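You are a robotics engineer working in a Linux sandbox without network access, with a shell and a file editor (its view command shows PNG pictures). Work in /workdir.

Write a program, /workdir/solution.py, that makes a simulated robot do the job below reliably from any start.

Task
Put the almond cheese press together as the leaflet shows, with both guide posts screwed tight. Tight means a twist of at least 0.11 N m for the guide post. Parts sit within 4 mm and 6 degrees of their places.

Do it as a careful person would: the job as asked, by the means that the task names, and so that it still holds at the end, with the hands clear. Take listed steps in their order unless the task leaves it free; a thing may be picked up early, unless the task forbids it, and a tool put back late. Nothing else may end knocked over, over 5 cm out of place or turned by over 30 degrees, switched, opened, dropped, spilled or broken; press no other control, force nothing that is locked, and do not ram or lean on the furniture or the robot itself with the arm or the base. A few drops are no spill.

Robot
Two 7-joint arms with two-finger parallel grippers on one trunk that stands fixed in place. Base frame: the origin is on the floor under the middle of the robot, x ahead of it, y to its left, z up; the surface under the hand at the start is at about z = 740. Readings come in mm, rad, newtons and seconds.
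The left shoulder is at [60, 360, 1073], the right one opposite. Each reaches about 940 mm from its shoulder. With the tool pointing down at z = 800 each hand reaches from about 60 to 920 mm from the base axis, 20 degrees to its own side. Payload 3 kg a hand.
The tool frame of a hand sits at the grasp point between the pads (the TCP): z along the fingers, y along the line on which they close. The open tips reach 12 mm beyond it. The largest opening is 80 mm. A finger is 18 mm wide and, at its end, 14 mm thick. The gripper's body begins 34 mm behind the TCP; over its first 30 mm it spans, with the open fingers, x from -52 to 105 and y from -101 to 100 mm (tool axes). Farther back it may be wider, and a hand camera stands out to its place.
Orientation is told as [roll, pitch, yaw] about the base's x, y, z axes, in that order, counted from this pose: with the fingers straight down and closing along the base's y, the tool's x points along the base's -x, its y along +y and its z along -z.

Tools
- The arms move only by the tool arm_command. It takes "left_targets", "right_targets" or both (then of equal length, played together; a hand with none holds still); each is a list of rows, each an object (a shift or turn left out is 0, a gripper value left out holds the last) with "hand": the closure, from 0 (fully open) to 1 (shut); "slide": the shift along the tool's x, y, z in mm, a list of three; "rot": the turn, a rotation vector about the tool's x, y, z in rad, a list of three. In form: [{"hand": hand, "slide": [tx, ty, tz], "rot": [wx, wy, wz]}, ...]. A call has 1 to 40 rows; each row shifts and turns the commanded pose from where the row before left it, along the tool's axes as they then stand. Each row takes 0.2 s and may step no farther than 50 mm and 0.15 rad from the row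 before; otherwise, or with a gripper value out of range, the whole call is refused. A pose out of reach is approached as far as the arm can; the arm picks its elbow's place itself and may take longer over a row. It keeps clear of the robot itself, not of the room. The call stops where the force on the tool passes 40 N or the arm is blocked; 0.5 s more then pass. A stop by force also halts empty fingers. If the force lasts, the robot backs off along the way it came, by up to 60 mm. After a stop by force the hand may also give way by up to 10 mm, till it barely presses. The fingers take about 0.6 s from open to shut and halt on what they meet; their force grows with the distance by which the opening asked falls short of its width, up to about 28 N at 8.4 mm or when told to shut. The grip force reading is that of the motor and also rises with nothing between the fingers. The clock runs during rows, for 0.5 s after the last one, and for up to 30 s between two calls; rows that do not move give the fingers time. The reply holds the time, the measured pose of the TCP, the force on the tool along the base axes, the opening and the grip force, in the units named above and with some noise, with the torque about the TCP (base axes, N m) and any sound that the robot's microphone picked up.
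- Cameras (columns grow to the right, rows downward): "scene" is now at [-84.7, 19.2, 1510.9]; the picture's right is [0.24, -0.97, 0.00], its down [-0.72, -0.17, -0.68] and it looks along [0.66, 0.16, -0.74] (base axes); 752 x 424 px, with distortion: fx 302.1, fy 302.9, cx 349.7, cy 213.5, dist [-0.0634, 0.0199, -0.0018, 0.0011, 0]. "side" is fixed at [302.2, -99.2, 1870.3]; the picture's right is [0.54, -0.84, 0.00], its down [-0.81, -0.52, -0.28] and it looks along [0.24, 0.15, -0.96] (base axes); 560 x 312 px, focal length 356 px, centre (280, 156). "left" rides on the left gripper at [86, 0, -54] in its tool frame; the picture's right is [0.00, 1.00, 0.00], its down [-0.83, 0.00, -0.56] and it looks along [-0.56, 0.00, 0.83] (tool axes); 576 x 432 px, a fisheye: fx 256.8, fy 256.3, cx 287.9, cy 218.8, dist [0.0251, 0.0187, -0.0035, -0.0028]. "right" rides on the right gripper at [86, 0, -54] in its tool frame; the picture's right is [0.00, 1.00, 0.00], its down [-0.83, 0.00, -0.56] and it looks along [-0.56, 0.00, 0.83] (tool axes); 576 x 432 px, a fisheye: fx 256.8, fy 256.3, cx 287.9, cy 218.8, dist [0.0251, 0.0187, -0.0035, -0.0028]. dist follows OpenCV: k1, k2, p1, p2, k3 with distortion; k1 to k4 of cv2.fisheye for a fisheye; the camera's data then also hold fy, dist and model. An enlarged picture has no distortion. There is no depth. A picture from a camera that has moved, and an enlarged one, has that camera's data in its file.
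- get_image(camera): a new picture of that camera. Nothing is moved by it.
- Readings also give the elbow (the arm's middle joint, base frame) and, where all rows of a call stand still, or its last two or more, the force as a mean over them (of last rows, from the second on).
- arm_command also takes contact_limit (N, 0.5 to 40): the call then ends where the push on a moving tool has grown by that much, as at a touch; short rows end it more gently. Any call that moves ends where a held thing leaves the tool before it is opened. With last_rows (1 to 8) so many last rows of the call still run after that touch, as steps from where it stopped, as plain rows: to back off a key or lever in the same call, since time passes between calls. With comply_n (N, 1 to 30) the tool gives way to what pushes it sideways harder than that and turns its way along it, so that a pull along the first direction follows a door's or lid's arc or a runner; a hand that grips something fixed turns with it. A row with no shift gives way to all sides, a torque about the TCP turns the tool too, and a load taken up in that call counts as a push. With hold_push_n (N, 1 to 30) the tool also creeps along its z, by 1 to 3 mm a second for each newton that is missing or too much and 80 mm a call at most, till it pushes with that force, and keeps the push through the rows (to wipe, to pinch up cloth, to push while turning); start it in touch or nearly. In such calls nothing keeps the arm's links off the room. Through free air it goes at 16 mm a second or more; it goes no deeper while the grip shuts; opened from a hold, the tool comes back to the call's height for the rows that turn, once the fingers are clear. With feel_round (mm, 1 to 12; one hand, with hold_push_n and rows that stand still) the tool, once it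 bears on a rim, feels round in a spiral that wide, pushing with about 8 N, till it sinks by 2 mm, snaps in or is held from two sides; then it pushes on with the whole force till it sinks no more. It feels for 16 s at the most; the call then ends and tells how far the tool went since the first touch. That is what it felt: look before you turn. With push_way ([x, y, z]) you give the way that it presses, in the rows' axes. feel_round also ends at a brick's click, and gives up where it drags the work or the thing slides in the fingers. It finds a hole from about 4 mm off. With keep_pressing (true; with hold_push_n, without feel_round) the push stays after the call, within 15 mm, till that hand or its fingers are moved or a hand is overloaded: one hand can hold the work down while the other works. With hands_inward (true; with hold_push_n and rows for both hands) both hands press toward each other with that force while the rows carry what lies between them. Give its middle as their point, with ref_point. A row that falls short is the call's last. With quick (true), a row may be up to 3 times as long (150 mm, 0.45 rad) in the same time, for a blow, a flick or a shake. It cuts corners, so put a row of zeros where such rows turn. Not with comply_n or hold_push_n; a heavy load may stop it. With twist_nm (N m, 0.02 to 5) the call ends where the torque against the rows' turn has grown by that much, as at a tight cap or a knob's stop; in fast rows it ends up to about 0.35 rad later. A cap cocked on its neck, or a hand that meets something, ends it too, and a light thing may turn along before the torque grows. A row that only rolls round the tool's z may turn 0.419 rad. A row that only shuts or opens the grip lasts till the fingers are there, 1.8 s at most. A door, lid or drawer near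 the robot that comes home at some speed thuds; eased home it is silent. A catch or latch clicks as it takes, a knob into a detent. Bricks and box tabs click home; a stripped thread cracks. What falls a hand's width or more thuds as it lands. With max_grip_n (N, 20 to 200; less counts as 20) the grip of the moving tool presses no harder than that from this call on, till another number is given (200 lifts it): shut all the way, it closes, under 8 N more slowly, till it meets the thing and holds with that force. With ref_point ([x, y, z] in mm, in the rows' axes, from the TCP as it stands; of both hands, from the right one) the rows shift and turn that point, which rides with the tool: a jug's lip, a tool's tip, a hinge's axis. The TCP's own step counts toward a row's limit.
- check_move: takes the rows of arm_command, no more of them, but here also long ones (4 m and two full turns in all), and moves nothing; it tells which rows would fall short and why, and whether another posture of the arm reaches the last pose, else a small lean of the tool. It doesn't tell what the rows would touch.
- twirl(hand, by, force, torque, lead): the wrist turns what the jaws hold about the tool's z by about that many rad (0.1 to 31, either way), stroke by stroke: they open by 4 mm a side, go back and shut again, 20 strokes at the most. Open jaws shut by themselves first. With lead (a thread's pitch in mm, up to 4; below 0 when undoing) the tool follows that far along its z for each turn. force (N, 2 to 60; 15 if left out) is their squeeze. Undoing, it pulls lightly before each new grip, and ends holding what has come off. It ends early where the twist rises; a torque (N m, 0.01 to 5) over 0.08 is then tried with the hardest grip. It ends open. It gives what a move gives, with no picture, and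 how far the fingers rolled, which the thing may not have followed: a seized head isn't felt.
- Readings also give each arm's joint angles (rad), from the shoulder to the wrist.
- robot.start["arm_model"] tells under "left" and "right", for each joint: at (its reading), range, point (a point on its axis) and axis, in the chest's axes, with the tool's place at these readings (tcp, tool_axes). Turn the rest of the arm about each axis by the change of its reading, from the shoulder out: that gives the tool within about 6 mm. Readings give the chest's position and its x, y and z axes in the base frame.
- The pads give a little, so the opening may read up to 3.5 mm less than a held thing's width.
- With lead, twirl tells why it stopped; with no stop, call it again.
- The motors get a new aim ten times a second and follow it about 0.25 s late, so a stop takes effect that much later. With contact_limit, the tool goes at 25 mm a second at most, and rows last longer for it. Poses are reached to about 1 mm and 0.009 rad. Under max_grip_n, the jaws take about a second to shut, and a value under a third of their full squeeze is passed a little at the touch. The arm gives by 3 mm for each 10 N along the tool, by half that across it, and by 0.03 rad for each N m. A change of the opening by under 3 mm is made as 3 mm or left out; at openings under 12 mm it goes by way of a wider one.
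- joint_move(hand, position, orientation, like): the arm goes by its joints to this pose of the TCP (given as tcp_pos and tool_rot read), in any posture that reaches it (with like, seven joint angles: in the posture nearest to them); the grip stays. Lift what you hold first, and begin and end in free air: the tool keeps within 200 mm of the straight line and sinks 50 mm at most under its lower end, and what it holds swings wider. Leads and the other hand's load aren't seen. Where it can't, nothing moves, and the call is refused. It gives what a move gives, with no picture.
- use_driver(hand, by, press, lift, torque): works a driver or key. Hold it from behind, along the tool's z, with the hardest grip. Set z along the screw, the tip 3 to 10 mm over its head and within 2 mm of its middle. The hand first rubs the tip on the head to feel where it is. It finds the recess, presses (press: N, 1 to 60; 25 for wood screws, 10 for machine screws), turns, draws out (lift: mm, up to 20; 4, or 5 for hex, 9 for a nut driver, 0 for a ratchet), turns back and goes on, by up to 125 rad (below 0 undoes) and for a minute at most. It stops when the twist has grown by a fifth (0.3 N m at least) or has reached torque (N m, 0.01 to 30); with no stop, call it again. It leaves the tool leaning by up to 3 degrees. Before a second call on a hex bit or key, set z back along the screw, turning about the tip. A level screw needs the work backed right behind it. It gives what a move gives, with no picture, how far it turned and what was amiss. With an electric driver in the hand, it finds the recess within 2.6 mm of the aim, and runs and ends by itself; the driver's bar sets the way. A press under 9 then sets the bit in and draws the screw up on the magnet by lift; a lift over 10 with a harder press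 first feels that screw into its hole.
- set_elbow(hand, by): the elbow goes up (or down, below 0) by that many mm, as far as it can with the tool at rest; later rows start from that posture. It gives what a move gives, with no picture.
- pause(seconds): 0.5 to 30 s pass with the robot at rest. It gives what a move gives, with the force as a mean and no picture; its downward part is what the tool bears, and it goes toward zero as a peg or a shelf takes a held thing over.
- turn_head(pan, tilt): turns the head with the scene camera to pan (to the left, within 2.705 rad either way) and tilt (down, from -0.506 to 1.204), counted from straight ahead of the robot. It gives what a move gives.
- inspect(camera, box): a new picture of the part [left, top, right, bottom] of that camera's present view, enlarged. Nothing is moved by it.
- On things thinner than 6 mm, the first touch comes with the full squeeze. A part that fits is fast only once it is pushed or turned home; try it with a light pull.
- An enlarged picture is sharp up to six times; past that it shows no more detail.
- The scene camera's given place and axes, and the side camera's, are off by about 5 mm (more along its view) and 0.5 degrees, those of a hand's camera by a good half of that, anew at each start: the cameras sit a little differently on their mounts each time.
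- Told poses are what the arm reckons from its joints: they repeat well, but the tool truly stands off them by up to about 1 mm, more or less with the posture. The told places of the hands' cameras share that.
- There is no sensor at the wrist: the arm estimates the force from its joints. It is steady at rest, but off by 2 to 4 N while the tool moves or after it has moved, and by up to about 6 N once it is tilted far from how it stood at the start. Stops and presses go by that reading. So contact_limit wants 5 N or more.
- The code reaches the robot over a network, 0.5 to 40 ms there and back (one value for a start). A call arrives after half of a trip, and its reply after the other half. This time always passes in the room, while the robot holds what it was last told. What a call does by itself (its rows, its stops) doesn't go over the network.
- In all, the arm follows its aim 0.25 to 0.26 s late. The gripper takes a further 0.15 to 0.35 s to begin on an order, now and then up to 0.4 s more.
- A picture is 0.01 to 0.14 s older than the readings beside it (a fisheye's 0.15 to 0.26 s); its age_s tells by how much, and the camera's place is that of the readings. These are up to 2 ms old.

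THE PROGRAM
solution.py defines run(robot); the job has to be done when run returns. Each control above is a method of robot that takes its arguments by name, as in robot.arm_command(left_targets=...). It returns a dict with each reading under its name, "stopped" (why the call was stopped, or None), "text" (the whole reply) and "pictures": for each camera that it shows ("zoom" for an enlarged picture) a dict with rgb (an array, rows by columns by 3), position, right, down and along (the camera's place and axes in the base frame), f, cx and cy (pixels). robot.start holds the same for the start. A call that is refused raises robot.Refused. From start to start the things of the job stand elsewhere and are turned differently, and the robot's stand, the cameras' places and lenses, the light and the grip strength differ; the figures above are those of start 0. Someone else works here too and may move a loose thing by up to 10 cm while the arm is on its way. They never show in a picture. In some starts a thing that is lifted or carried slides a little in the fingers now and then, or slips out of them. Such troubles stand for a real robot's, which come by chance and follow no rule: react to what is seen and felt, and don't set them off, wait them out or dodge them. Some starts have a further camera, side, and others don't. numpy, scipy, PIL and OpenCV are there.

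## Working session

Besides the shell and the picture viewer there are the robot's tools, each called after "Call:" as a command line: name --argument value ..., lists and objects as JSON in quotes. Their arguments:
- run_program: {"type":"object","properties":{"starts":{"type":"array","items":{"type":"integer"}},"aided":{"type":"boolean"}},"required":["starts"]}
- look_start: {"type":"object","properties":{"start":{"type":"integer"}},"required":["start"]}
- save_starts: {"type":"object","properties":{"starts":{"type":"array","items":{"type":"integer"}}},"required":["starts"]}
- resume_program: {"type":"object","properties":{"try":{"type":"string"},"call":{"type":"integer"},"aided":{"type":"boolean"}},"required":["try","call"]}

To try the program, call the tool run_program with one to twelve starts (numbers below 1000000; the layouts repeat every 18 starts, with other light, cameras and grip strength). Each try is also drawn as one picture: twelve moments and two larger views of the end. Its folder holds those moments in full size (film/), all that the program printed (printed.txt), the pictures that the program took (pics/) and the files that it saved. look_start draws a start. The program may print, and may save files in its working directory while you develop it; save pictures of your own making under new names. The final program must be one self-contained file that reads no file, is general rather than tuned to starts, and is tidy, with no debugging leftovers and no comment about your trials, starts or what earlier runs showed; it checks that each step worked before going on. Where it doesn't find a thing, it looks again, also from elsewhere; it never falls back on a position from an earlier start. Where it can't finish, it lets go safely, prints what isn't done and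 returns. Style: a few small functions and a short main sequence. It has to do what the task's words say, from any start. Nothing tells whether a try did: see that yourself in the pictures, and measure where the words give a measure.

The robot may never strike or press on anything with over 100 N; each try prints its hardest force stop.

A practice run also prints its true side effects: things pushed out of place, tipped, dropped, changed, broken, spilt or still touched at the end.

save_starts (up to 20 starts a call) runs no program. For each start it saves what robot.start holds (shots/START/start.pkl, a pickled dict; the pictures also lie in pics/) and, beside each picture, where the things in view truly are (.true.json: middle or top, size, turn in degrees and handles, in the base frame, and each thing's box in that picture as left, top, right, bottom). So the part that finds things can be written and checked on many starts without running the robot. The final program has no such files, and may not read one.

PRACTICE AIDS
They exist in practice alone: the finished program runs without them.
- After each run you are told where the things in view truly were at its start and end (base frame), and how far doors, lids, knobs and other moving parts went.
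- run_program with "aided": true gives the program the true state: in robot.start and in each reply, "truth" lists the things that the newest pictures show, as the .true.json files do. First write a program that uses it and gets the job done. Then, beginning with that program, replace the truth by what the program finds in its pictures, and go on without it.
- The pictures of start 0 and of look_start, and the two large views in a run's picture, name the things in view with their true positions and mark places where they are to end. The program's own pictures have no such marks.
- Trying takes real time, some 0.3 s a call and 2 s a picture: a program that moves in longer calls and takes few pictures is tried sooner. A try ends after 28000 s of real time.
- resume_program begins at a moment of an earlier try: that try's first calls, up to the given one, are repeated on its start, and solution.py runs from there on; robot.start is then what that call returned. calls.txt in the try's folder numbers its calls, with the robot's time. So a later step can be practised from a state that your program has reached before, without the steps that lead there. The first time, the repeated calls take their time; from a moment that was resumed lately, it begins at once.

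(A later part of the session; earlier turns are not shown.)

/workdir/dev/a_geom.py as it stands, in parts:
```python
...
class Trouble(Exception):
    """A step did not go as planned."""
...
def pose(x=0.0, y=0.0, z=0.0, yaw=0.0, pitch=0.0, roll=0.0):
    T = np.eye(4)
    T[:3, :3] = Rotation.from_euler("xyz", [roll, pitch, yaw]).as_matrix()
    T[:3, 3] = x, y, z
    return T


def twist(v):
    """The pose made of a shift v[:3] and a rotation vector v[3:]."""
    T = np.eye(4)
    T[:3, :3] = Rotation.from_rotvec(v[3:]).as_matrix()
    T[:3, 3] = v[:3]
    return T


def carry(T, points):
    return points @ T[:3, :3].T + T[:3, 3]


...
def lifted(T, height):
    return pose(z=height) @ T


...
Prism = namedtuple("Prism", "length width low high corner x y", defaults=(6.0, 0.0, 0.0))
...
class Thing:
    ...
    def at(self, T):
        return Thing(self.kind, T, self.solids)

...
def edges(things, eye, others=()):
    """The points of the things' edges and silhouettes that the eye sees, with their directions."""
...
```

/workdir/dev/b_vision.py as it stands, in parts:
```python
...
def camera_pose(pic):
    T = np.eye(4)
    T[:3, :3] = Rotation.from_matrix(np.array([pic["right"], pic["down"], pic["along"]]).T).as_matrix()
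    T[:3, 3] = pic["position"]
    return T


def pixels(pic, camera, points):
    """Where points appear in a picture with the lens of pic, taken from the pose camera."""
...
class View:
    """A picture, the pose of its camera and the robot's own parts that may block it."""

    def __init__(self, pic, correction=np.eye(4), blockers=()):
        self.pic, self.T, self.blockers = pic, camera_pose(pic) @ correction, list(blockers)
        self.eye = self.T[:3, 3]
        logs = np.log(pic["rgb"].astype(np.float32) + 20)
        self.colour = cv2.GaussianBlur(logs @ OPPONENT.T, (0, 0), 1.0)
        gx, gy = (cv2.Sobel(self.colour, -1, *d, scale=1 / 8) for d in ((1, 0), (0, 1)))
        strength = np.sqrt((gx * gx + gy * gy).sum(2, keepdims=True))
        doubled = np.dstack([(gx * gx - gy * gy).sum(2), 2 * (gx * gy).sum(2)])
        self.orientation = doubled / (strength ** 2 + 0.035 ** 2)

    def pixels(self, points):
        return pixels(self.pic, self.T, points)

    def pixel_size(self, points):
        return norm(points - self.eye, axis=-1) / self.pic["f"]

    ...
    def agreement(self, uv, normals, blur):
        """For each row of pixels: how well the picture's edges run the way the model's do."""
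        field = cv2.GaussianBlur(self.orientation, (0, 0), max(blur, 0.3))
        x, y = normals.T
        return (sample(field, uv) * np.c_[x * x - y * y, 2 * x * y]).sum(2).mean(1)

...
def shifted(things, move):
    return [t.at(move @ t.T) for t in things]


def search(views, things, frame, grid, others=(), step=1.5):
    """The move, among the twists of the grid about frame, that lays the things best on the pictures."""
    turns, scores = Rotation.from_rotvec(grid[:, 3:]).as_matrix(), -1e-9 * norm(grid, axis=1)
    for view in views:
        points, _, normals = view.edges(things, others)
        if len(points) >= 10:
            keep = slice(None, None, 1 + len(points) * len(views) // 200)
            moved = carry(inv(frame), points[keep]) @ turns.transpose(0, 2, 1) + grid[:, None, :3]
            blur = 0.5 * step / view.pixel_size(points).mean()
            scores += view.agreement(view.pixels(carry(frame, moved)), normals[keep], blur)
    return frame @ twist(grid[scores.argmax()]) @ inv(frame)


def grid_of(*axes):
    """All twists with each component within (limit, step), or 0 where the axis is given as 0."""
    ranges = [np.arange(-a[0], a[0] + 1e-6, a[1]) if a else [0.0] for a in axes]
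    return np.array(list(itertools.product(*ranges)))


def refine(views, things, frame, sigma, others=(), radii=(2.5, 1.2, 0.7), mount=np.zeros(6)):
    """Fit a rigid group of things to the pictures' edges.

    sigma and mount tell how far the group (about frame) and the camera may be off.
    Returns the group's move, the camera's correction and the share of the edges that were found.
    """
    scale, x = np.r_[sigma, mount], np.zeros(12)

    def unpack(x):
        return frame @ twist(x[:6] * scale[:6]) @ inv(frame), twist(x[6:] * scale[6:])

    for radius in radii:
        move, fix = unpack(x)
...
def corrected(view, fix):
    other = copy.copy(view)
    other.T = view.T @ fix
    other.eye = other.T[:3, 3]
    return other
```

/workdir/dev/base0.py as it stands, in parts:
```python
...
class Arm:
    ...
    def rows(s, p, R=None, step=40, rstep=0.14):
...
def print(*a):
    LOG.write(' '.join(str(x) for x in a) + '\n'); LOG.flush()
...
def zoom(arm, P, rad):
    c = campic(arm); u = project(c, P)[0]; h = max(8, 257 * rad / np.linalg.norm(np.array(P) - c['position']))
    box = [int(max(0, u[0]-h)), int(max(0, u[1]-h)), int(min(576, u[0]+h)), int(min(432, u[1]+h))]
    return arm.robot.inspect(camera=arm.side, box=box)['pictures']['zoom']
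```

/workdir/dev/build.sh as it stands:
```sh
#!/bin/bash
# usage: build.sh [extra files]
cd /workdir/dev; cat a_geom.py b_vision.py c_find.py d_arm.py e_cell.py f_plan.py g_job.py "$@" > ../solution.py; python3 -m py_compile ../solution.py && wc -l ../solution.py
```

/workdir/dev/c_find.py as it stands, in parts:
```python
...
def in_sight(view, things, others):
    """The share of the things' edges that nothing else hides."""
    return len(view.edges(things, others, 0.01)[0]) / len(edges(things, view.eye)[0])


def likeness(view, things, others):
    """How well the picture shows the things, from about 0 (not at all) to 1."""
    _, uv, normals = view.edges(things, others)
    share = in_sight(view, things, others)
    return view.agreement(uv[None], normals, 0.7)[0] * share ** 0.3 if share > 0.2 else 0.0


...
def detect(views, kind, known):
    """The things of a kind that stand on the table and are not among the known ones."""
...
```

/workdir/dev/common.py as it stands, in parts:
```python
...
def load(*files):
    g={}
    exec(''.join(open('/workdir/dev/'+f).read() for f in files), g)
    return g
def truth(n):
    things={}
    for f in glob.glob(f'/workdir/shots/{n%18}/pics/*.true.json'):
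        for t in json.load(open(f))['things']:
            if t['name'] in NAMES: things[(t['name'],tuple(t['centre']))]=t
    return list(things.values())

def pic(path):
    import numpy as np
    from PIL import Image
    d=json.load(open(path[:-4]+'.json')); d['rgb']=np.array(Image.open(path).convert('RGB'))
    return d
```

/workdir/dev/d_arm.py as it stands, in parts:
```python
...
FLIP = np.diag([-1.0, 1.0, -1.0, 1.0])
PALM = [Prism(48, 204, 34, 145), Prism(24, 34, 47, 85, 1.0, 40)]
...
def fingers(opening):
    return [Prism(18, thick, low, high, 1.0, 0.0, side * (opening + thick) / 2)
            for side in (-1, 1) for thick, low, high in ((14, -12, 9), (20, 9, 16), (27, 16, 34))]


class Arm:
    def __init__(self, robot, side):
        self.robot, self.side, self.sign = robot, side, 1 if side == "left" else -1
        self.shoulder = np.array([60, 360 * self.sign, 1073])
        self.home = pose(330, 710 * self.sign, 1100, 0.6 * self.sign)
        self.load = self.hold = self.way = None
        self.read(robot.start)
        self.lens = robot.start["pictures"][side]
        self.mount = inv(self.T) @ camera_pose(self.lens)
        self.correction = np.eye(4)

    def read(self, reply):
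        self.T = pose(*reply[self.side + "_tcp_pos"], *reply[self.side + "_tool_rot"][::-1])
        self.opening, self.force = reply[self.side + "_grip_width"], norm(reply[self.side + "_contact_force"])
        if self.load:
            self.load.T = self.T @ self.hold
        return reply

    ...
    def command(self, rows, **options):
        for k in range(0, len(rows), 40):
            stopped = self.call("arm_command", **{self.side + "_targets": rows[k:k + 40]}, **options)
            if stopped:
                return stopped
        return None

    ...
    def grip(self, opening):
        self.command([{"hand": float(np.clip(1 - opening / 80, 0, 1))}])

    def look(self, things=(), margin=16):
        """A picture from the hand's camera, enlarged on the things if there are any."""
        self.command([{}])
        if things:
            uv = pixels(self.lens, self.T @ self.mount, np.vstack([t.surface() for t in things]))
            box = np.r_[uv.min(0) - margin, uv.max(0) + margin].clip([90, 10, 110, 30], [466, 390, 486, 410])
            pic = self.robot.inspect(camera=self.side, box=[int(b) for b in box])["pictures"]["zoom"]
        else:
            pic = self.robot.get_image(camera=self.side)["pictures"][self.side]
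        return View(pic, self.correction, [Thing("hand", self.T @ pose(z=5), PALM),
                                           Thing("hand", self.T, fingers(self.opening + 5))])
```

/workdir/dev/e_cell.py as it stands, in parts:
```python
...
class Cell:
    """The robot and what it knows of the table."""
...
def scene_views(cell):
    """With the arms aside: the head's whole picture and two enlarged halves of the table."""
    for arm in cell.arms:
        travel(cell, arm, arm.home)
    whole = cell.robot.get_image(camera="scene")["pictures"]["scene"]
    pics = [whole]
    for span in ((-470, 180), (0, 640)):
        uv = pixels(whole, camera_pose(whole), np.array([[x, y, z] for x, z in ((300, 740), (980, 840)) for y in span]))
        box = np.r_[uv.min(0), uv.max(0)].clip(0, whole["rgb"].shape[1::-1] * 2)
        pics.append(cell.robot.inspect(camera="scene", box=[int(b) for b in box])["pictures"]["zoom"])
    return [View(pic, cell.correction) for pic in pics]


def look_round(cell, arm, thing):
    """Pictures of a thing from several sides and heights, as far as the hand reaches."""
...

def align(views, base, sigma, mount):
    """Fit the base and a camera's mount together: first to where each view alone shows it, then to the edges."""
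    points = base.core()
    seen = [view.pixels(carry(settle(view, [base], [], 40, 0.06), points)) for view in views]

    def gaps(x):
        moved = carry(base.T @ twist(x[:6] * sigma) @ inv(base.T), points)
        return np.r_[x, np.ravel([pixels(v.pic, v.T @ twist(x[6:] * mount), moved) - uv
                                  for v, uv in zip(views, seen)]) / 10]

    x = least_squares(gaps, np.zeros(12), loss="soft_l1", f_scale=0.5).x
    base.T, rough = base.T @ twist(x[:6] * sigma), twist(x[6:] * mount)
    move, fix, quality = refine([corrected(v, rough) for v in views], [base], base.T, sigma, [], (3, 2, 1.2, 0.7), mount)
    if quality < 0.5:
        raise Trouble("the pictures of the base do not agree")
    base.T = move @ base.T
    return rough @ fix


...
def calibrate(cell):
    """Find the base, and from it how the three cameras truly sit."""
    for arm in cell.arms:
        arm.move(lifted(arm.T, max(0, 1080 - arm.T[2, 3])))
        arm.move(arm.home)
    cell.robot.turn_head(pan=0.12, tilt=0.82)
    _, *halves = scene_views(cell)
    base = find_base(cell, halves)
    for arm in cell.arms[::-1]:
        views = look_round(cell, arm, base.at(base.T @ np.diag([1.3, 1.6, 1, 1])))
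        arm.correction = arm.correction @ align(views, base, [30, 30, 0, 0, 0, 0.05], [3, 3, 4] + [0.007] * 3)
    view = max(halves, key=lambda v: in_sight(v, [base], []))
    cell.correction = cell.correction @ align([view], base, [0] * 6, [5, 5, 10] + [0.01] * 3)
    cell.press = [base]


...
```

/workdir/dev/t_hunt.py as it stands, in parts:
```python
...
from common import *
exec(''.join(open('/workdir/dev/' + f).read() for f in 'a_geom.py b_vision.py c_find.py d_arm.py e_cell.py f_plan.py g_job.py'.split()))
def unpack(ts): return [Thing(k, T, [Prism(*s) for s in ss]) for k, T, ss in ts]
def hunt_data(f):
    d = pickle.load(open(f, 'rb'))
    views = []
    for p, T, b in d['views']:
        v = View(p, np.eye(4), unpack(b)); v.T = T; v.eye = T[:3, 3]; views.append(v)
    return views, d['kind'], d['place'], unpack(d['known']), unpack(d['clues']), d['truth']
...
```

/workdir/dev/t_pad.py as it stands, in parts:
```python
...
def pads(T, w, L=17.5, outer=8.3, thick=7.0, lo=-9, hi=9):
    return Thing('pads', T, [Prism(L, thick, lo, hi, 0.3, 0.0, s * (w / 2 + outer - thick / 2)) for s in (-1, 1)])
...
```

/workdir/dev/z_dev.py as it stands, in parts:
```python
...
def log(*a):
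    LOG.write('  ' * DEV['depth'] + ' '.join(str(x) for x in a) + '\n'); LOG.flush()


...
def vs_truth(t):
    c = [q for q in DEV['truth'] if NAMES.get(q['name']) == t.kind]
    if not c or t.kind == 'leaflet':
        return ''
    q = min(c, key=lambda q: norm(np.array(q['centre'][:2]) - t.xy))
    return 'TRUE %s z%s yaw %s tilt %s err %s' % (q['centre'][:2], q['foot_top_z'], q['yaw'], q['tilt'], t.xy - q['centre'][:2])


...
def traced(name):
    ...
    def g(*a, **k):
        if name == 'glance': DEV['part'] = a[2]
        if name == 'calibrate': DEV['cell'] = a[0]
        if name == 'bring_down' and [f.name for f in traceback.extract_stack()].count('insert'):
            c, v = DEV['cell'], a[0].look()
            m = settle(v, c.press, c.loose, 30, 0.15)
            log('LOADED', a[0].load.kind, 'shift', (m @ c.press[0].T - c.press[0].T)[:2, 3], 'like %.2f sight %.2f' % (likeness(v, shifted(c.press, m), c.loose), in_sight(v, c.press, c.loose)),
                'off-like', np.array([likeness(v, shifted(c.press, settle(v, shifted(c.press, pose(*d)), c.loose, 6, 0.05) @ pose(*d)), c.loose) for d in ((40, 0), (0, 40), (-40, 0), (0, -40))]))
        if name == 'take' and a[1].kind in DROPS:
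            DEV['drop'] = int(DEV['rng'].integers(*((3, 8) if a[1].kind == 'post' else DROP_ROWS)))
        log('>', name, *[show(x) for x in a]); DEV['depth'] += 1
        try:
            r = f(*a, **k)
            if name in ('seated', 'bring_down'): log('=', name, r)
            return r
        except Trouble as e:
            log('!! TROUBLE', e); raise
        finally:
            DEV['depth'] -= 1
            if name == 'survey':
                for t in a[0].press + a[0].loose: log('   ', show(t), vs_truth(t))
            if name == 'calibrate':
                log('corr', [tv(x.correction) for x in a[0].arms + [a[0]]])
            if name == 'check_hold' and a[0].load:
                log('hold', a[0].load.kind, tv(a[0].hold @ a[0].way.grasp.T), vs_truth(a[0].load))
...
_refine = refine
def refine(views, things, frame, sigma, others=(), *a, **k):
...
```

```bash
cd /workdir/dev; cat > t_pad4.py <<'EOF'
from t_pad import *
sh = pickle.load(open('/tmp/sh.pkl', 'rb'))
def fit2(v, P, radii, step):
    T = P.T
    rough = search([v], [P], T, grid_of((9, step), (9, step), (9, step), 0, 0, 0), (), step)
    fine, _, q = refine([v], shifted([P], rough), T, [2, 2, 2, 0, 0, 0], (), radii)
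    M = inv(T) @ fine @ rough @ T
    return np.r_[M[:3, 3], q, likeness(v, shifted([P], fine @ rough), [])]
for thick in (8.4, 6, 4):
  for radii, step in (((1.0, .6, .4), 1.0), ((1.5, 1., .7), 1.5), ((1., .7, .7), .75)):
    r = np.array([fit2(v, pads(T, w, L=19.1, outer=9.3, thick=thick, lo=-9.9, hi=4), radii, step) for v, T, w in data]); e = r[:, :3] - sh
    print(thick, radii, step, e.mean(0), e.std(0), np.abs(e).max(0), r[:, 3:].mean(0), r[:, 3:].min(0))
print(np.abs(sh).max(0))
EOF
time python3 t_pad4.py
```

```text
8.4 (1.0, 0.6, 0.4) 1.0 [-0.08 -0.02  0.03] [0.07 0.05 0.07] [0.24 0.13 0.28] [0.75 0.51] [0.66 0.44]
8.4 (1.5, 1.0, 0.7) 1.5 [-0.09 -0.01  0.06] [0.07 0.04 0.06] [0.2  0.1  0.19] [0.74 0.51] [0.67 0.45]
8.4 (1.0, 0.7, 0.7) 0.75 [-0.09 -0.02  0.06] [0.06 0.03 0.06] [0.21 0.09 0.22] [0.74 0.51] [0.66 0.45]
6 (1.0, 0.6, 0.4) 1.0 [-0.13  0.02  0.03] [0.1  0.06 0.06] [0.31 0.16 0.22] [0.66 0.42] [0.54 0.37]
6 (1.5, 1.0, 0.7) 1.5 [-0.06 -0.03 -0.01] [0.33 0.23 0.26] [1.32 1.   1.18] [0.66 0.42] [0.45 0.35]
6 (1.0, 0.7, 0.7) 0.75 [-0.16  0.02  0.04] [0.08 0.06 0.05] [0.33 0.19 0.22] [0.66 0.42] [0.51 0.37]
4 (1.0, 0.6, 0.4) 1.0 [-0.24  0.    0.13] [0.1  0.06 0.07] [0.47 0.15 0.3 ] [0.69 0.43] [0.54 0.38]
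4 (1.5, 1.0, 0.7) 1.5 [-0.24  0.01  0.13] [0.08 0.07 0.07] [0.43 0.15 0.31] [0.7  0.43] [0.56 0.38]
4 (1.0, 0.7, 0.7) 0.75 [-0.25  0.01  0.14] [0.08 0.06 0.08] [0.44 0.19 0.38] [0.69 0.43] [0.57 0.38]
[7.01 6.16 8.84]
real	0m15.418s
user	0m14.767s
sys	0m1.231s
```

```bash
cd /workdir/dev; cat > ed.py <<'EOF'
def sub(f, a, b):
    s = open(f).read()
    assert s.count(a) == 1, (f, a[:60], s.count(a))
    open(f, 'w').write(s.replace(a, b))
EOF
python3 - <<'EOF'
from ed import sub
sub('b_vision.py', '''radii=(2.5, 1.2, 0.7), mount=np.zeros(6)):
    """Fit a rigid group of things to the pictures' edges.

    sigma and mount tell how far the group (about frame) and the camera may be off.
''', '''radii=(2.5, 1.2, 0.7), mount=np.zeros(6), pivot=np.eye(4)):
    """Fit a rigid group of things to the pictures' edges.

    sigma and mount tell how far the group (about frame) and the camera (about pivot) may be off.
''')
sub('b_vision.py', '''        return frame @ twist(x[:6] * scale[:6]) @ inv(frame), twist(x[6:] * scale[6:])
''', '''        return about(frame, x[:6] * sigma), about(pivot, x[6:] * mount)
''')
sub('b_vision.py', '''            moved = carry(inv(frame), points[keep]) @ turns.transpose(0, 2, 1) + grid[:, None, :3]
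            blur = 0.5 * step / view.pixel_size(points).mean()
            scores += view.agreement(view.pixels(carry(frame, moved)), normals[keep], blur)
    return frame @ twist(grid[scores.argmax()]) @ inv(frame)
''', '''            local, blur = carry(inv(frame), points[keep]), 0.5 * step / view.pixel_size(points).mean()
            for k in np.array_split(np.arange(len(grid)), 1 + len(grid) // 4000):
                moved = local @ turns[k].transpose(0, 2, 1) + grid[k, None, :3]
                scores[k] += view.agreement(view.pixels(carry(frame, moved)), normals[keep], blur)
    return about(frame, grid[scores.argmax()])
''')
sub('a_geom.py', '''def carry(T, points):''', '''def about(frame, v):
    """The move that a twist makes when it is counted in the frame."""
    return frame @ twist(v) @ inv(frame)


def carry(T, points):''')
sub('c_find.py', '''/ len(edges(things, view.eye)[0])''', '''/ max(1, len(edges(things, view.eye)[0]))''')
sub('e_cell.py', '''def align(views, base, sigma, mount):''', '''def align_pads(arm):
    """Shift a hand's camera so that it shows the finger pads where they are."""
    arm.grip(80)
    view = arm.look()
    view.blockers = []
    pads = [Thing("pads", arm.T, [Prism(19.1, 8.4, -10, 4, 0.3, 0.0, side * (arm.opening / 2 + 5.1)) for side in (-1, 1)])]
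    rough = search([view], pads, arm.T, grid_of((12, 1.5), (12, 1.5), (12, 1.5), 0, 0, 0))
    fine, _, quality = refine([view], shifted(pads, rough), arm.T, [2, 2, 2, 0, 0, 0], [], (1.5, 1.0, 0.7))
    if quality < 0.5:
        raise Trouble(f"the {arm.side} camera does not show the finger pads")
    arm.correction = arm.correction @ inv(fine @ rough @ view.T) @ view.T


def align(views, base, sigma, mount, pivot=np.eye(4)):''')
sub('e_cell.py', '''        moved = carry(base.T @ twist(x[:6] * sigma) @ inv(base.T), points)
        return np.r_[x, np.ravel([pixels(v.pic, v.T @ twist(x[6:] * mount), moved) - uv
                                  for v, uv in zip(views, seen)]) / 10]

    x = least_squares(gaps, np.zeros(12), loss="soft_l1", f_scale=0.5).x
    base.T, rough = base.T @ twist(x[:6] * sigma), twist(x[6:] * mount)
    move, fix, quality = refine([corrected(v, rough) for v in views], [base], base.T, sigma, [], (3, 2, 1.2, 0.7), mount)
''', '''        moved, fix = carry(about(base.T, x[:6] * sigma), points), about(pivot, x[6:] * mount)
        return np.r_[x, np.ravel([pixels(v.pic, v.T @ fix, moved) - uv for v, uv in zip(views, seen)]) / 10]

    x = least_squares(gaps, np.zeros(12), loss="soft_l1", f_scale=0.5).x
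    base.T, rough = base.T @ twist(x[:6] * sigma), about(pivot, x[6:] * mount)
    views = [corrected(v, rough) for v in views]
    move, fix, quality = refine(views, [base], base.T, sigma, [], (3, 2, 1.2, 0.7), mount, pivot)
''')
sub('e_cell.py', '''        views = look_round(cell, arm, base.at(base.T @ np.diag([1.3, 1.6, 1, 1])))
        arm.correction = arm.correction @ align(views, base, [30, 30, 0, 0, 0, 0.05], [3, 3, 4] + [0.007] * 3)
''', '''        views = look_round(cell, arm, base.at(base.T @ np.diag([1.3, 1.6, 1, 1])))
        arm.correction = arm.correction @ align(views, base, [30, 30, 0, 0, 0, 0.05], [0] * 3 + [0.007] * 3, inv(arm.mount))
''')
EOF
cat > t_cal2.py <<'EOF'
from t_hunt import *
import re
np.set_printoptions(precision=1,suppress=True,linewidth=200)
def tv(T): return '%s %s' % (T[:3, 3], 1000 * Rotation.from_matrix(T[:3, :3]).as_rotvec())
r0=refine
def refine(*a,**k):
    global Q
    o=r0(*a,**k); Q=o[2]; return o
D = []
for f in sys.argv[1:]:
    n=int(f.split('start')[1]); log=open(f+'/log.txt').read().splitlines()
    ins=[l for l in log if ' inspect ' in l]; files=sorted(glob.glob(f+'/pics/*zoom.png'))
    cams=[re.search("'camera': '(\w+)'",l).group(1) for l in ins]
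    groups={}
    for i,(c,p) in enumerate(zip(cams,files)):
        g=groups.setdefault(c,[])
        if len(g)<(2 if c=='scene' else 6) and (not g or g[-1][0]==i-1): g.append((i,p))
    base0=detect([View(pic(p)) for _,p in groups['scene']],'base',[])[0]; tb=[t for t in truth(n) if t['name']=='press base'][0]
    for c in ('right','left'):
        v = View(pic(f + '/pics/000_%s.png' % c))
        mount = inv(FLIP) @ np.array([[0, -.83, -.56, 86], [1, 0, 0, 0], [0, -.56, .83, -54], [0, 0, 0, 1]])
        st = pickle.load(open('/workdir/shots/0/start.pkl', 'rb')); mount = inv(pose(*st[c + '_tcp_pos'], *st[c + '_tool_rot'][::-1])) @ camera_pose(st['pictures'][c])
        T = v.T @ inv(mount)
        pads = [Thing("pads", T, [Prism(19.1, 8.4, -10, 4, 0.3, 0.0, side * (40 + 5.1)) for side in (-1, 1)])]
        rough = search([v], pads, T, grid_of((12, 1.5), (12, 1.5), (12, 1.5), 0, 0, 0))
        fine, _, qp = refine([v], shifted(pads, rough), T, [2, 2, 2, 0, 0, 0], [], (1.5, 1.0, 0.7))
        near = inv(fine @ rough @ v.T) @ v.T
        base = base0.at(base0.T); old = align([View(pic(p)) for _,p in groups[c]], base, [30,30,0,0,0,0.05], [3,3,4]+[0.007]*3); q0, e0 = Q, base.xy-tb['centre'][:2]
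        base = base0.at(base0.T); new = align([View(pic(p), near) for _,p in groups[c]], base, [30,30,0,0,0,0.05], [0]*3+[0.007]*3, inv(mount))
        d = (mount @ old @ inv(mount))[:3, 3] - (mount @ near @ inv(mount))[:3, 3]; D.append(d)
        print(n, c[0], 'qp %.2f' % qp, 'old-at-tcp', d, 'q %.2f -> %.2f' % (q0, Q), 'err', e0, '->', base.xy-tb['centre'][:2], 'rot', 1000 * Rotation.from_matrix(new[:3, :3]).as_rotvec())
print(np.mean(D, 0), np.std(D, 0))
EOF
time python3 t_cal2.py ../runs/014_start* 2>&1 | grep -v Syntax
```

```text
  cams=[re.search("'camera': '(\w+)'",l).group(1) for l in ins]
100 r qp 0.70 old-at-tcp [0.3 0.  0.8] q 0.70 -> 0.70 err [ 0.9 -1. ] -> [ 0.9 -0.9] rot [-4.9 -1.  -3.8]
100 l qp 0.78 old-at-tcp [ 1.3 -0.6  0.2] q 0.78 -> 0.78 err [ 0.1 -0.9] -> [ 0.1 -0.9] rot [-5.2 -0.9  5.5]
101 r qp 0.74 old-at-tcp [ 1.4 -1.9  0.7] q 0.74 -> 0.74 err [-0.7 -0.1] -> [-0.7  0.1] rot [-5.4 -2.4  0.1]
101 l qp 0.70 old-at-tcp [ 1.1 -0.1  0.5] q 0.70 -> 0.70 err [0.4 2.1] -> [0.4 2.1] rot [-3.5 -0.3 -0.3]
102 r qp 0.80 old-at-tcp [ 0.7 -0.5  1.4] q 0.80 -> 0.80 err [-0.7  0.1] -> [-0.8  0.2] rot [-9.3  6.   3.1]
102 l qp 0.84 old-at-tcp [ 1.4 -1.3  0.1] q 0.84 -> 0.84 err [-0.4 -1.2] -> [-0.4 -1.3] rot [-4.   1.6  7.7]
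103 r qp 0.89 old-at-tcp [1.6 0.2 0.2] q 0.89 -> 0.89 err [0.2 0.9] -> [0.2 1. ] rot [-8.4  3.5 -6. ]
103 l qp 0.71 old-at-tcp [ 1.  -1.5  1.1] q 0.71 -> 0.71 err [-0.2 -0.9] -> [-0.2 -0.9] rot [-4.9 -5.1  5.4]
104 r qp 0.77 old-at-tcp [ 1.1 -0.2  1.5] q 0.77 -> 0.77 err [-0.9 -0.4] -> [-0.9 -0.3] rot [-3.9 -2.2 -3.5]
104 l qp 0.69 old-at-tcp [1.3 0.4 0.2] q 0.69 -> 0.69 err [-1.5  0.8] -> [-1.5  0.8] rot [-8.2 -1.4 -3.5]
105 r qp 0.75 old-at-tcp [1.  0.  0.2] q 0.75 -> 0.75 err [ 0.4 -0.2] -> [ 0.4 -0.2] rot [ 2.3  8.7 -9.1]
105 l qp 0.68 old-at-tcp [ 0.8 -1.   0.7] q 0.68 -> 0.68 err [-0.6 -0.7] -> [-0.7 -0.8] rot [-1.5 -8.2  1.2]
106 r qp 0.82 old-at-tcp [ 1.3 -0.2  1. ] q 0.82 -> 0.82 err [-0.8  0. ] -> [-0.8  0. ] rot [-2.7  2.6  2.6]
106 l qp 0.78 old-at-tcp [ 1.2 -0.7  0.5] q 0.78 -> 0.78 err [0.1 1. ] -> [0.  0.8] rot [-4.3  2.9  2.4]
107 r qp 0.83 old-at-tcp [1.  0.1 0.6] q 0.83 -> 0.83 err [0.9 0.7] -> [0.9 0.8] rot [-1.8  4.4 -3. ]
107 l qp 0.63 old-at-tcp [1.1 0.5 0.3] q 0.63 -> 0.63 err [ 2.2 -0.8] -> [ 2.2 -0.9] rot [-1.9 -1.1 -1.5]
108 r qp 0.72 old-at-tcp [ 0.1 -0.3  1.9] q 0.72 -> 0.72 err [-0.2 -0.2] -> [-0.2  0. ] rot [-1.5  1.   2.3]
108 l qp 0.75 old-at-tcp [ 1.8 -1.1  0.7] q 0.75 -> 0.75 err [ 0.8 -0.3] -> [ 0.8 -0.5] rot [-3.3 -1.5 11.8]
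109 r qp 0.65 old-at-tcp [ 0.3 -0.2  1.1] q 0.65 -> 0.65 err [-0.1  0.2] -> [-0.1  0.2] rot [-4.3 -5.2 -1.8]
109 l qp 0.67 old-at-tcp [ 1.1 -0.6 -0.3] q 0.67 -> 0.67 err [ 0.2 -0.3] -> [ 0.1 -0.4] rot [ 1.7 -2.8 -0.8]
110 r qp 0.69 old-at-tcp [1.5 0.2 0.8] q 0.69 -> 0.69 err [1.4 0.5] -> [1.3 0.6] rot [-4.6  0.  -2.6]
110 l qp 0.86 old-at-tcp [ 0.9 -0.4  0.4] q 0.86 -> 0.86 err [ 1.7 -0.5] -> [ 1.6 -0.6] rot [-8.   0.5  2.1]
111 r qp 0.77 old-at-tcp [1.2 0.1 1.3] q 0.77 -> 0.77 err [ 0.4 -0.8] -> [ 0.4 -0.7] rot [-3.7  2.5  4.8]
111 l qp 0.73 old-at-tcp [ 1.5 -1.6  0.8] q 0.73 -> 0.73 err [-1.5 -0.7] -> [-1.6 -0.8] rot [-2.4 -6.2  6.3]
[ 1.1 -0.4  0.7] [0.4 0.6 0.5]
real	3m1.541s
user	2m51.163s
sys	0m4.981s
```

```bash
cd /workdir/dev; cat > t_pad5.py <<'EOF'
from t_hunt import *
import re
np.set_printoptions(precision=2,suppress=True,linewidth=200)
f = sys.argv[1]; c = sys.argv[2]
log = open(f + '/log.txt').read().splitlines()
files = sorted(glob.glob(f + '/pics/*.png'))
st = pickle.load(open('/workdir/shots/0/start.pkl', 'rb')); mount = inv(pose(*st[c + '_tcp_pos'], *st[c + '_tool_rot'][::-1])) @ camera_pose(st['pictures'][c])
w = 80; k = 0; rows = []
for l in log:
    m = re.search(r' %s \d+ .*?(\[.*?\]) (\[.*?\]) F .* w ([\d.]+)' % c[0], l)
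    if m and l.strip().startswith('#'): w = float(m.group(3)); T = pose(*eval(m.group(1)), *eval(m.group(2))[::-1])
    if ' pic ' in l and "'%s'" % c in l: rows.append((int(l.split()[-1]), l.split()[0], w, T, 'inspect' in l))
print([x.split('/')[-1] for x in files[4:12]], len(files))
files = files[len([x for x in files if '/000_' in x]):]
for n, call, w, Tr, zoom in rows[::int(sys.argv[3])]:
    p = pic(files[n - 1]); v = View(p); T = v.T @ inv(mount)
    pads = [Thing("pads", T, [Prism(19.1, 8.4, -10, 4, 0.3, 0.0, side * (w / 2 + 5.1)) for side in (-1, 1)])]
    rough = search([v], pads, T, grid_of((12, 1.5), (12, 1.5), (12, 1.5), 0, 0, 0))
    fine, _, qp = refine([v], shifted(pads, rough), T, [2, 2, 2, 0, 0, 0], [], (1.5, 1.0, 0.7))
    if qp > 0.45: print(call, 'zoom' if zoom else 'wide', 'w', w, 'q %.2f' % qp, 'pads', (inv(T) @ fine @ rough @ T)[:3, 3], 'cam-vs-reading', (inv(Tr) @ T)[:3, 3], Rotation.from_matrix((inv(Tr) @ T)[:3, :3]).as_rotvec() * 1000)
EOF
python3 t_pad5.py ../runs/014_start107 left 3 | head -50
```

```text
['008_scene.png', '009_zoom.png', '010_zoom.png', '014_zoom.png', '017_zoom.png', '021_zoom.png', '024_zoom.png', '028_zoom.png'] 192
#40 zoom w 80.0 q 0.60 pads [ 1.29  3.19 -1.04] cam-vs-reading [0.28 0.23 0.04] [-1.81  1.56 -4.43]
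#55 wide w 24.0 q 0.61 pads [ 2.05  3.4  -2.33] cam-vs-reading [ 0.27  0.53 -0.31] [0.22 1.47 0.17]
#69 zoom w 9.8 q 0.65 pads [-1.02  3.14  0.17] cam-vs-reading [0.29 0.34 0.  ] [0.42 0.21 0.38]
#82 wide w 33.8 q 0.68 pads [ 1.71  3.36 -1.92] cam-vs-reading [0.05 0.97 0.21] [2.73 1.03 3.5 ]
#100 wide w 19.3 q 0.65 pads [ 1.3   2.79 -1.54] cam-vs-reading [0.68 0.5  0.38] [1.41 3.42 0.7 ]
#127 wide w 34.4 q 0.69 pads [ 1.6   3.23 -1.8 ] cam-vs-reading [-0.65  1.54  0.14] [0.03 1.85 0.51]
#150 wide w 19.5 q 0.55 pads [ 1.17  2.97 -1.32] cam-vs-reading [-0.39  1.63  0.1 ] [-0.52  0.6  -0.1 ]
#184 zoom w 16.5 q 0.57 pads [ 3.1   3.53 -2.86] cam-vs-reading [-1.37  1.67 -0.27] [-0.68  0.77  0.57]
#198 zoom w 2.9 q 0.58 pads [-0.18  3.2  -0.3 ] cam-vs-reading [-1.46  1.65  0.01] [ 0.08  2.06 -0.25]
#211 zoom w 2.9 q 0.54 pads [ 3.03  4.19 -2.  ] cam-vs-reading [-0.83  1.91  0.39] [ 0.83  1.96 -0.13]
#223 zoom w 16.8 q 0.70 pads [ 0.78  2.91 -1.  ] cam-vs-reading [-0.79  1.62  0.81] [1.15 0.84 1.06]
#239 wide w 72.1 q 0.61 pads [ 0.62  3.19 -0.8 ] cam-vs-reading [-0.48  1.49  0.05] [-1.02  0.7  -0.56]
#253 zoom w 57.6 q 0.54 pads [ 0.06  3.06 -0.24] cam-vs-reading [-0.18  0.9  -0.11] [-1.15  2.73  1.04]
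#272 zoom w 71.5 q 0.52 pads [ 0.11  3.07 -0.35] cam-vs-reading [ 1.04 -0.37  0.46] [ 0.27 -0.3  -0.46]
#281 zoom w 71.5 q 0.62 pads [ 0.07  3.03 -0.35] cam-vs-reading [-0.31  1.4   0.41] [-1.47  0.15 -4.11]
#332 wide w 71.5 q 0.75 pads [ 0.07  3.06 -0.91] cam-vs-reading [-0.34 -0.97 -0.22] [ 0.79 -0.23  0.12]
#356 wide w 56.7 q 0.52 pads [ 0.21  3.   -0.77] cam-vs-reading [-0.39 -1.02  0.02] [1.09 0.34 1.32]
#373 zoom w 37.6 q 0.72 pads [ 1.49  2.5  -1.58] cam-vs-reading [0.21 0.97 0.05] [0.48 0.15 0.68]
#387 zoom w 22.9 q 0.61 pads [ 0.66  2.7  -0.71] cam-vs-reading [0.13 1.03 0.62] [ 0.55 -0.19 -0.31]
#458 wide w 66.0 q 0.67 pads [ 0.38  3.02 -0.67] cam-vs-reading [-0.93  1.71 -0.02] [-0.6   0.65 -0.61]
#471 zoom w 51.8 q 0.52 pads [ 0.28  3.05 -0.81] cam-vs-reading [-0.97  1.44 -0.15] [ 0.23  1.64 -0.45]
#481 zoom w 51.8 q 0.46 pads [ 0.35  2.9  -0.65] cam-vs-reading [-0.77  1.89  0.21] [0.54 0.76 0.69]
#491 zoom w 51.8 q 0.52 pads [ 0.25  2.99 -0.67] cam-vs-reading [-0.54  2.16  0.01] [-1.45  0.71  0.49]
#520 wide w 65.7 q 0.68 pads [ 0.64  3.19 -1.07] cam-vs-reading [-1.56  1.31  0.5 ] [0.13 0.01 2.6 ]
#529 zoom w 65.7 q 0.59 pads [ 0.26  2.92 -0.22] cam-vs-reading [-0.84  1.61  0.13] [-1.1   0.79  0.78]
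#543 wide w 51.8 q 0.60 pads [ 0.68  3.25 -1.19] cam-vs-reading [-0.92  1.71 -0.  ] [-0.35  2.7  -0.69]
#553 wide w 51.8 q 0.52 pads [ 0.3   2.97 -0.94] cam-vs-reading [-0.84  1.56 -0.1 ] [-0.86  0.55 -0.04]
#563 wide w 51.8 q 0.56 pads [ 0.27  2.93 -0.96] cam-vs-reading [-0.5   1.56  0.34] [-0.13  0.21 -0.52]
#582 wide w 65.7 q 0.74 pads [ 0.39  3.06 -0.8 ] cam-vs-reading [-0.26  1.68  0.99] [-1.15  2.07  0.03]
#595 zoom w 65.7 q 0.57 pads [ 0.79  3.49 -0.93] cam-vs-reading [-0.28  2.23  0.96] [-2.04  2.37  3.33]
#608 zoom w 51.8 q 0.57 pads [ 0.24  2.99 -0.71] cam-vs-reading [-0.72  1.77  0.1 ] [0.42 1.2  0.9 ]
#621 zoom w 51.8 q 0.57 pads [ 0.25  2.92 -0.65] cam-vs-reading [-0.5   2.35  0.57] [-0.09 -1.93  4.39]
#641 zoom w 51.8 q 0.55 pads [ 0.14  2.99 -0.62] cam-vs-reading [-0.8   1.71  0.11] [-0.15  0.14  0.07]
#657 zoom w 65.7 q 0.60 pads [ 0.12  2.98 -0.01] cam-vs-reading [-0.1   1.72  0.45] [-0.18  1.89  1.45]
#683 wide w 65.7 q 0.66 pads [ 0.5   3.17 -0.97] cam-vs-reading [-2.28  2.39 -0.35] [1.22 1.53 2.74]
#703 zoom w 65.7 q 0.64 pads [ 0.52  3.35 -0.87] cam-vs-reading [-0.75  1.7  -0.13] [-1.67  2.24 -0.13]
#735 wide w 65.7 q 0.75 pads [ 0.16  3.04 -0.84] cam-vs-reading [-1.21  1.69 -0.08] [ 0.87  1.46 -0.16]
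```

```bash
cd /workdir/dev; cat > x3.py <<'EOF'


def run(robot):
    np.set_printoptions(precision=2, suppress=True, linewidth=200)
    cell = Cell(robot)
    for arm in cell.arms:
        arm.move(lifted(arm.T, max(0, 1080 - arm.T[2, 3]))); arm.move(arm.home)
    arm = cell.arms[0]
    print('mount', arm.mount[:3, 3])
    for p in ((600, 200, 1050, 0), (600, 200, 1050, -1.5), (600, 200, 1050, -2.5), (600, 200, 1050, 1.0), (700, 100, 1000, -1.5), (400, -50, 1000, -1.5), (400, 300, 1000, -1.5), (400, 300, 1000, 0)):
        arm.move(pose(*p)); T0 = arm.T
        arm.command([{}]); T1 = arm.T
        z = camera_pose(robot.inspect(camera='left', box=[200, 100, 400, 300])['pictures']['zoom'])
        r = robot.get_image(camera='left'); c = camera_pose(r['pictures']['left'])
        arm.command([{}]); T2 = arm.T
        f = lambda c, T: np.r_[(c @ inv(arm.mount) - T)[:3, 3], 1000 * Rotation.from_matrix((c @ inv(arm.mount) @ inv(T))[:3, :3]).as_rotvec()]
        print(p, 'wide', f(c, T2), 'zoom', f(z, T1)[:3], 'creep', (T1 - T0)[:3, 3], (T2 - T1)[:3, 3], 'left_tcp_pos' in r)
EOF
./build.sh x3.py
```

```text
1365 ../solution.py
```

Call:
run_program --starts '[107,101]' --aided true

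```text
start 107: the program ran to its end; ended at 49 s after 44 calls; force stops 0; side effects: none; picture: runs/015_start107/film.png
truly, at the start (base frame, mm): press base middle [658.0, 163.0, 759.0], turned -92.0 degrees; drip tray middle [459.0, 384.0, 752.0], turned -122.0 degrees; cheese mould middle [702.0, -114.0, 767.0], turned -178.0 degrees; follower middle [665.0, -31.0, 777.0], turned 145.0 degrees; iron weight middle [640.0, -219.0, 755.0], turned 101.0 degrees; cheese mould middle [510.0, -27.0, 767.0], turned -25.0 degrees; follower middle [524.0, -154.0, 777.0], turned 4.0 degrees; iron weight middle [821.0, -127.0, 755.0], turned -38.0 degrees; pressing board middle [773.0, 150.0, 761.0], turned -90.0 degrees; tie bar middle [422.0, 161.0, 748.0], turned 31.0 degrees; guide post middle [638.0, 457.0, 838.0], turned -82.0 degrees; guide post middle [648.0, 393.0, 838.0], turned -82.0 degrees; peg block middle [643.0, 425.0, 754.0], turned -82.0 degrees; carrying knob middle [633.0, 580.0, 792.0], turned -90.0 degrees; cheese press leaflet middle [923.0, 182.0, 873.0], turned -87.0 degrees; yellow stick lid middle [593.0, 680.0, 804.0], turned 0.0 degrees
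truly, at the end (base frame, mm): press base middle [658.0, 163.0, 759.0], turned -92.0 degrees; drip tray middle [459.0, 384.0, 752.0], turned -122.0 degrees; cheese mould middle [702.0, -114.0, 767.0], turned -178.0 degrees; follower middle [665.0, -31.0, 777.0], turned 145.0 degrees; iron weight middle [640.0, -219.0, 755.0], turned 101.0 degrees; cheese mould middle [510.0, -27.0, 767.0], turned -25.0 degrees; follower middle [524.0, -154.0, 777.0], turned 4.0 degrees; iron weight middle [821.0, -127.0, 755.0], turned -38.0 degrees; pressing board middle [773.0, 150.0, 761.0], turned -90.0 degrees; tie bar middle [422.0, 161.0, 748.0], turned 31.0 degrees; guide post middle [638.0, 457.0, 838.0], turned -82.0 degrees; guide post middle [648.0, 393.0, 838.0], turned -82.0 degrees; peg block middle [643.0, 425.0, 754.0], turned -82.0 degrees; carrying knob middle [633.0, 580.0, 792.0], turned -90.0 degrees; teal stick lid middle [551.0, 680.0, 804.0], turned 0.0 degrees
mount [-84.8  -0.2  54.6]
(600, 200, 1050, 0) wide [-0.11 -0.18 -0.13 -0.11 -0.09 -1.02] zoom [-0.11 -0.18 -0.23] creep [ 0.3 -0.3 -0.2] [ 0.   0.1 -0.1] False
(600, 200, 1050, -1.5) wide [ 1.72  1.04 -0.2   1.22  0.2   0.21] zoom [ 1.62  1.04 -0.2 ] creep [0.1 0.1 0.1] [-0.1  0.   0. ] False
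(600, 200, 1050, -2.5) wide [ 2.72  0.01 -0.29  2.43 -0.94 -1.53] zoom [ 2.72  0.01 -0.29] creep [-0.2  0.   0.2] [0. 0. 0.] False
(600, 200, 1050, 1.0) wide [ 0.46 -1.47 -0.32  0.5   0.38 -0.33] zoom [ 0.46 -1.47 -0.33] creep [ 0.   0.  -0.1] [0. 0. 0.] False
(700, 100, 1000, -1.5) wide [ 1.23  0.97 -0.14  0.   -0.32  0.46] zoom [ 1.13  0.97 -0.14] creep [0.  0.4 0.4] [-0.1  0.   0. ] False
(400, -50, 1000, -1.5) wide [1.38 1.15 0.05 1.24 1.6  0.48] zoom [1.28 1.15 0.05] creep [0.5 0.1 0.1] [0. 0. 0.] False
(400, 300, 1000, -1.5) wide [ 1.95  0.88 -0.22  1.09 -0.51 -0.96] zoom [ 1.95  0.88 -0.22] creep [ 0.  -0.5  0. ] [0. 0. 0.] False
(400, 300, 1000, 0) wide [-0.08 -0.2  -0.02  0.66 -0.16 -1.27] zoom [-0.08 -0.1  -0.02] creep [-0.1 -0.4  0. ] [0.  0.1 0. ] False

start 101: the program ran to its end; ended at 48 s after 44 calls; force stops 0; side effects: none; picture: runs/015_start101/film.png
truly, at the start (base frame, mm): press base middle [709.0, 90.0, 759.0], turned -87.0 degrees; drip tray middle [541.0, 311.0, 752.0], turned 148.0 degrees; cheese mould middle [750.0, -302.0, 767.0], turned -87.0 degrees; follower middle [582.0, -131.0, 777.0], turned -86.0 degrees; iron weight middle [769.0, -105.0, 755.0], turned -85.0 degrees; cheese mould middle [546.0, -302.0, 767.0], turned -6.0 degrees; follower middle [459.0, 84.0, 777.0], turned -147.0 degrees; iron weight middle [832.0, -193.0, 755.0], turned -160.0 degrees; pressing board middle [832.0, 101.0, 761.0], turned -96.0 degrees; tie bar middle [588.0, 78.0, 748.0], turned -91.0 degrees; guide post middle [784.0, 356.0, 838.0], turned -61.0 degrees; guide post middle [815.0, 300.0, 838.0], turned -61.0 degrees; carrying knob middle [683.0, 530.0, 792.0], turned -90.0 degrees; peg block middle [799.0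, 328.0, 754.0], turned -61.0 degrees
truly, at the end (base frame, mm): press base middle [709.0, 90.0, 759.0], turned -87.0 degrees; drip tray middle [541.0, 311.0, 752.0], turned 148.0 degrees; cheese mould middle [750.0, -302.0, 767.0], turned -87.0 degrees; follower middle [582.0, -131.0, 777.0], turned -86.0 degrees; iron weight middle [769.0, -105.0, 755.0], turned -85.0 degrees; cheese mould middle [546.0, -302.0, 767.0], turned -6.0 degrees; follower middle [459.0, 84.0, 777.0], turned -147.0 degrees; iron weight middle [832.0, -193.0, 755.0], turned -160.0 degrees; pressing board middle [832.0, 101.0, 761.0], turned -96.0 degrees; tie bar middle [588.0, 78.0, 748.0], turned -91.0 degrees; guide post middle [784.0, 356.0, 838.0], turned -61.0 degrees; guide post middle [815.0, 300.0, 838.0], turned -61.0 degrees; carrying knob middle [683.0, 530.0, 792.0], turned -90.0 degrees; teal stick lid middle [600.0, 630.0, 804.0], turned 0.0 degrees; yellow stick lid middle [643.0, 630.0, 804.0], turned 0.0 degrees
mount [-86.3    1.04  54.4 ]
(600, 200, 1050, 0) wide [-0.38  0.25  0.05 -0.97 -1.06  0.39] zoom [-0.38  0.25  0.06] creep [-0.1  0.  -0.1] [0. 0. 0.] False
(600, 200, 1050, -1.5) wide [-1.28  0.69  0.12 -1.12  0.06  1.32] zoom [-1.28  0.69  0.12] creep [ 0.   0.3 -0.1] [0. 0. 0.] False
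(600, 200, 1050, -2.5) wide [-1.05  1.62  0.21  0.82  1.76  1.94] zoom [-1.05  1.62  0.21] creep [0. 0. 0.] [0. 0. 0.] False
(600, 200, 1050, 1.0) wide [ 0.41  0.73  0.24  0.82 -1.08  1.89] zoom [0.4  0.74 0.24] creep [0.  0.2 0.1] [0. 0. 0.] False
(700, 100, 1000, -1.5) wide [-1.54  0.84  0.04 -0.25  2.23  1.85] zoom [-1.54  0.84  0.24] creep [ 0.3 -0.7 -0.3] [0.  0.  0.2] False
(400, -50, 1000, -1.5) wide [-1.33  0.63 -0.09 -1.06  1.49  2.42] zoom [-1.33  0.63 -0.09] creep [ 0.3 -0.2  0.2] [0. 0. 0.] False
(400, 300, 1000, -1.5) wide [-1.65  0.94  0.14 -0.57  1.11  0.86] zoom [-1.65  0.84  0.14] creep [ 0.  -0.3  0. ] [ 0.  -0.1  0. ] False
(400, 300, 1000, 0) wide [-0.14 -0.24 -0.06 -1.12 -1.28 -0.05] zoom [-0.14 -0.24 -0.16] creep [ 0.1 -0.1  0. ] [ 0.   0.  -0.1] False
```

```bash
cd /workdir/dev; python3 - <<'EOF'
from ed import sub
sub('b_vision.py', '''    def __init__(self, pic, correction=np.eye(4), blockers=()):
        self.pic, self.T, self.blockers = pic, camera_pose(pic) @ correction, list(blockers)
''', '''    def __init__(self, pic, T, blockers=()):
        self.pic, self.T, self.blockers = pic, T, list(blockers)
''')
sub('d_arm.py', '''        self.correction = np.eye(4)
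''', '')
sub('d_arm.py', '''        return View(pic, self.correction, [Thing("hand", self.T @ pose(z=5), PALM),
                                           Thing("hand", self.T, fingers(self.opening + 5))])
''', '''        return View(pic, self.T @ self.mount, [Thing("hand", self.T @ pose(z=5), PALM),
                                               Thing("hand", self.T, fingers(self.opening + 5))])
''')
sub('e_cell.py', '''    return [View(pic, cell.correction) for pic in pics]
''', '''    return [View(pic, camera_pose(pic) @ cell.correction) for pic in pics]
''')
sub('e_cell.py', '''    arm.correction = arm.correction @ inv(fine @ rough @ view.T) @ view.T
''', '''    arm.mount = inv(fine @ rough @ arm.T) @ view.T
''')
sub('e_cell.py', '''        arm.correction = arm.correction @ align(views''', '''        arm.mount = arm.mount @ align(views''')
sub('e_cell.py', '''        arm.move(arm.home)
    cell.robot''', '''        arm.move(arm.home)
        align_pads(arm)
    cell.robot''')
sub('z_dev.py', '''log('corr', [tv(x.correction) for x in a[0].arms + [a[0]]])''', '''log('corr', [tv(x.mount) for x in a[0].arms], tv(a[0].correction))''')
sub('z_dev.py', '''        if name == 'bring_down' and''', '''        if False and''')
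sub('t_hunt.py', '''v = View(p, np.eye(4), unpack(b)); v.T = T; v.eye = T[:3, 3]; views.append(v)''', '''views.append(View(p, T, unpack(b)))''')
EOF
cat > x4.py <<'EOF'


_align = align
def align(views, base, sigma, mount, pivot=np.eye(4)):
    fix = _align(views, base, sigma, mount, pivot)
    if sigma[0]:
        vs = [corrected(v, fix) for v in views]
        _, _, q = _refine(vs, [base], base.T, sigma, [], (1.2, 0.7), mount, pivot)
        m, free, q2 = _refine(vs, [base], base.T, sigma, [], (2, 1.2, 0.7), [5, 5, 5, .007, .007, .007], pivot)
        print('CAL q %.2f %.2f' % (q, q2), 'free', (inv(pivot) @ free @ pivot)[:3, 3], vs_truth(base).split('err')[1])
    return fix


def _run(robot):
    calibrate(Cell(robot))
EOF
./build.sh z_dev.py x4.py
```

```text
1523 ../solution.py
```

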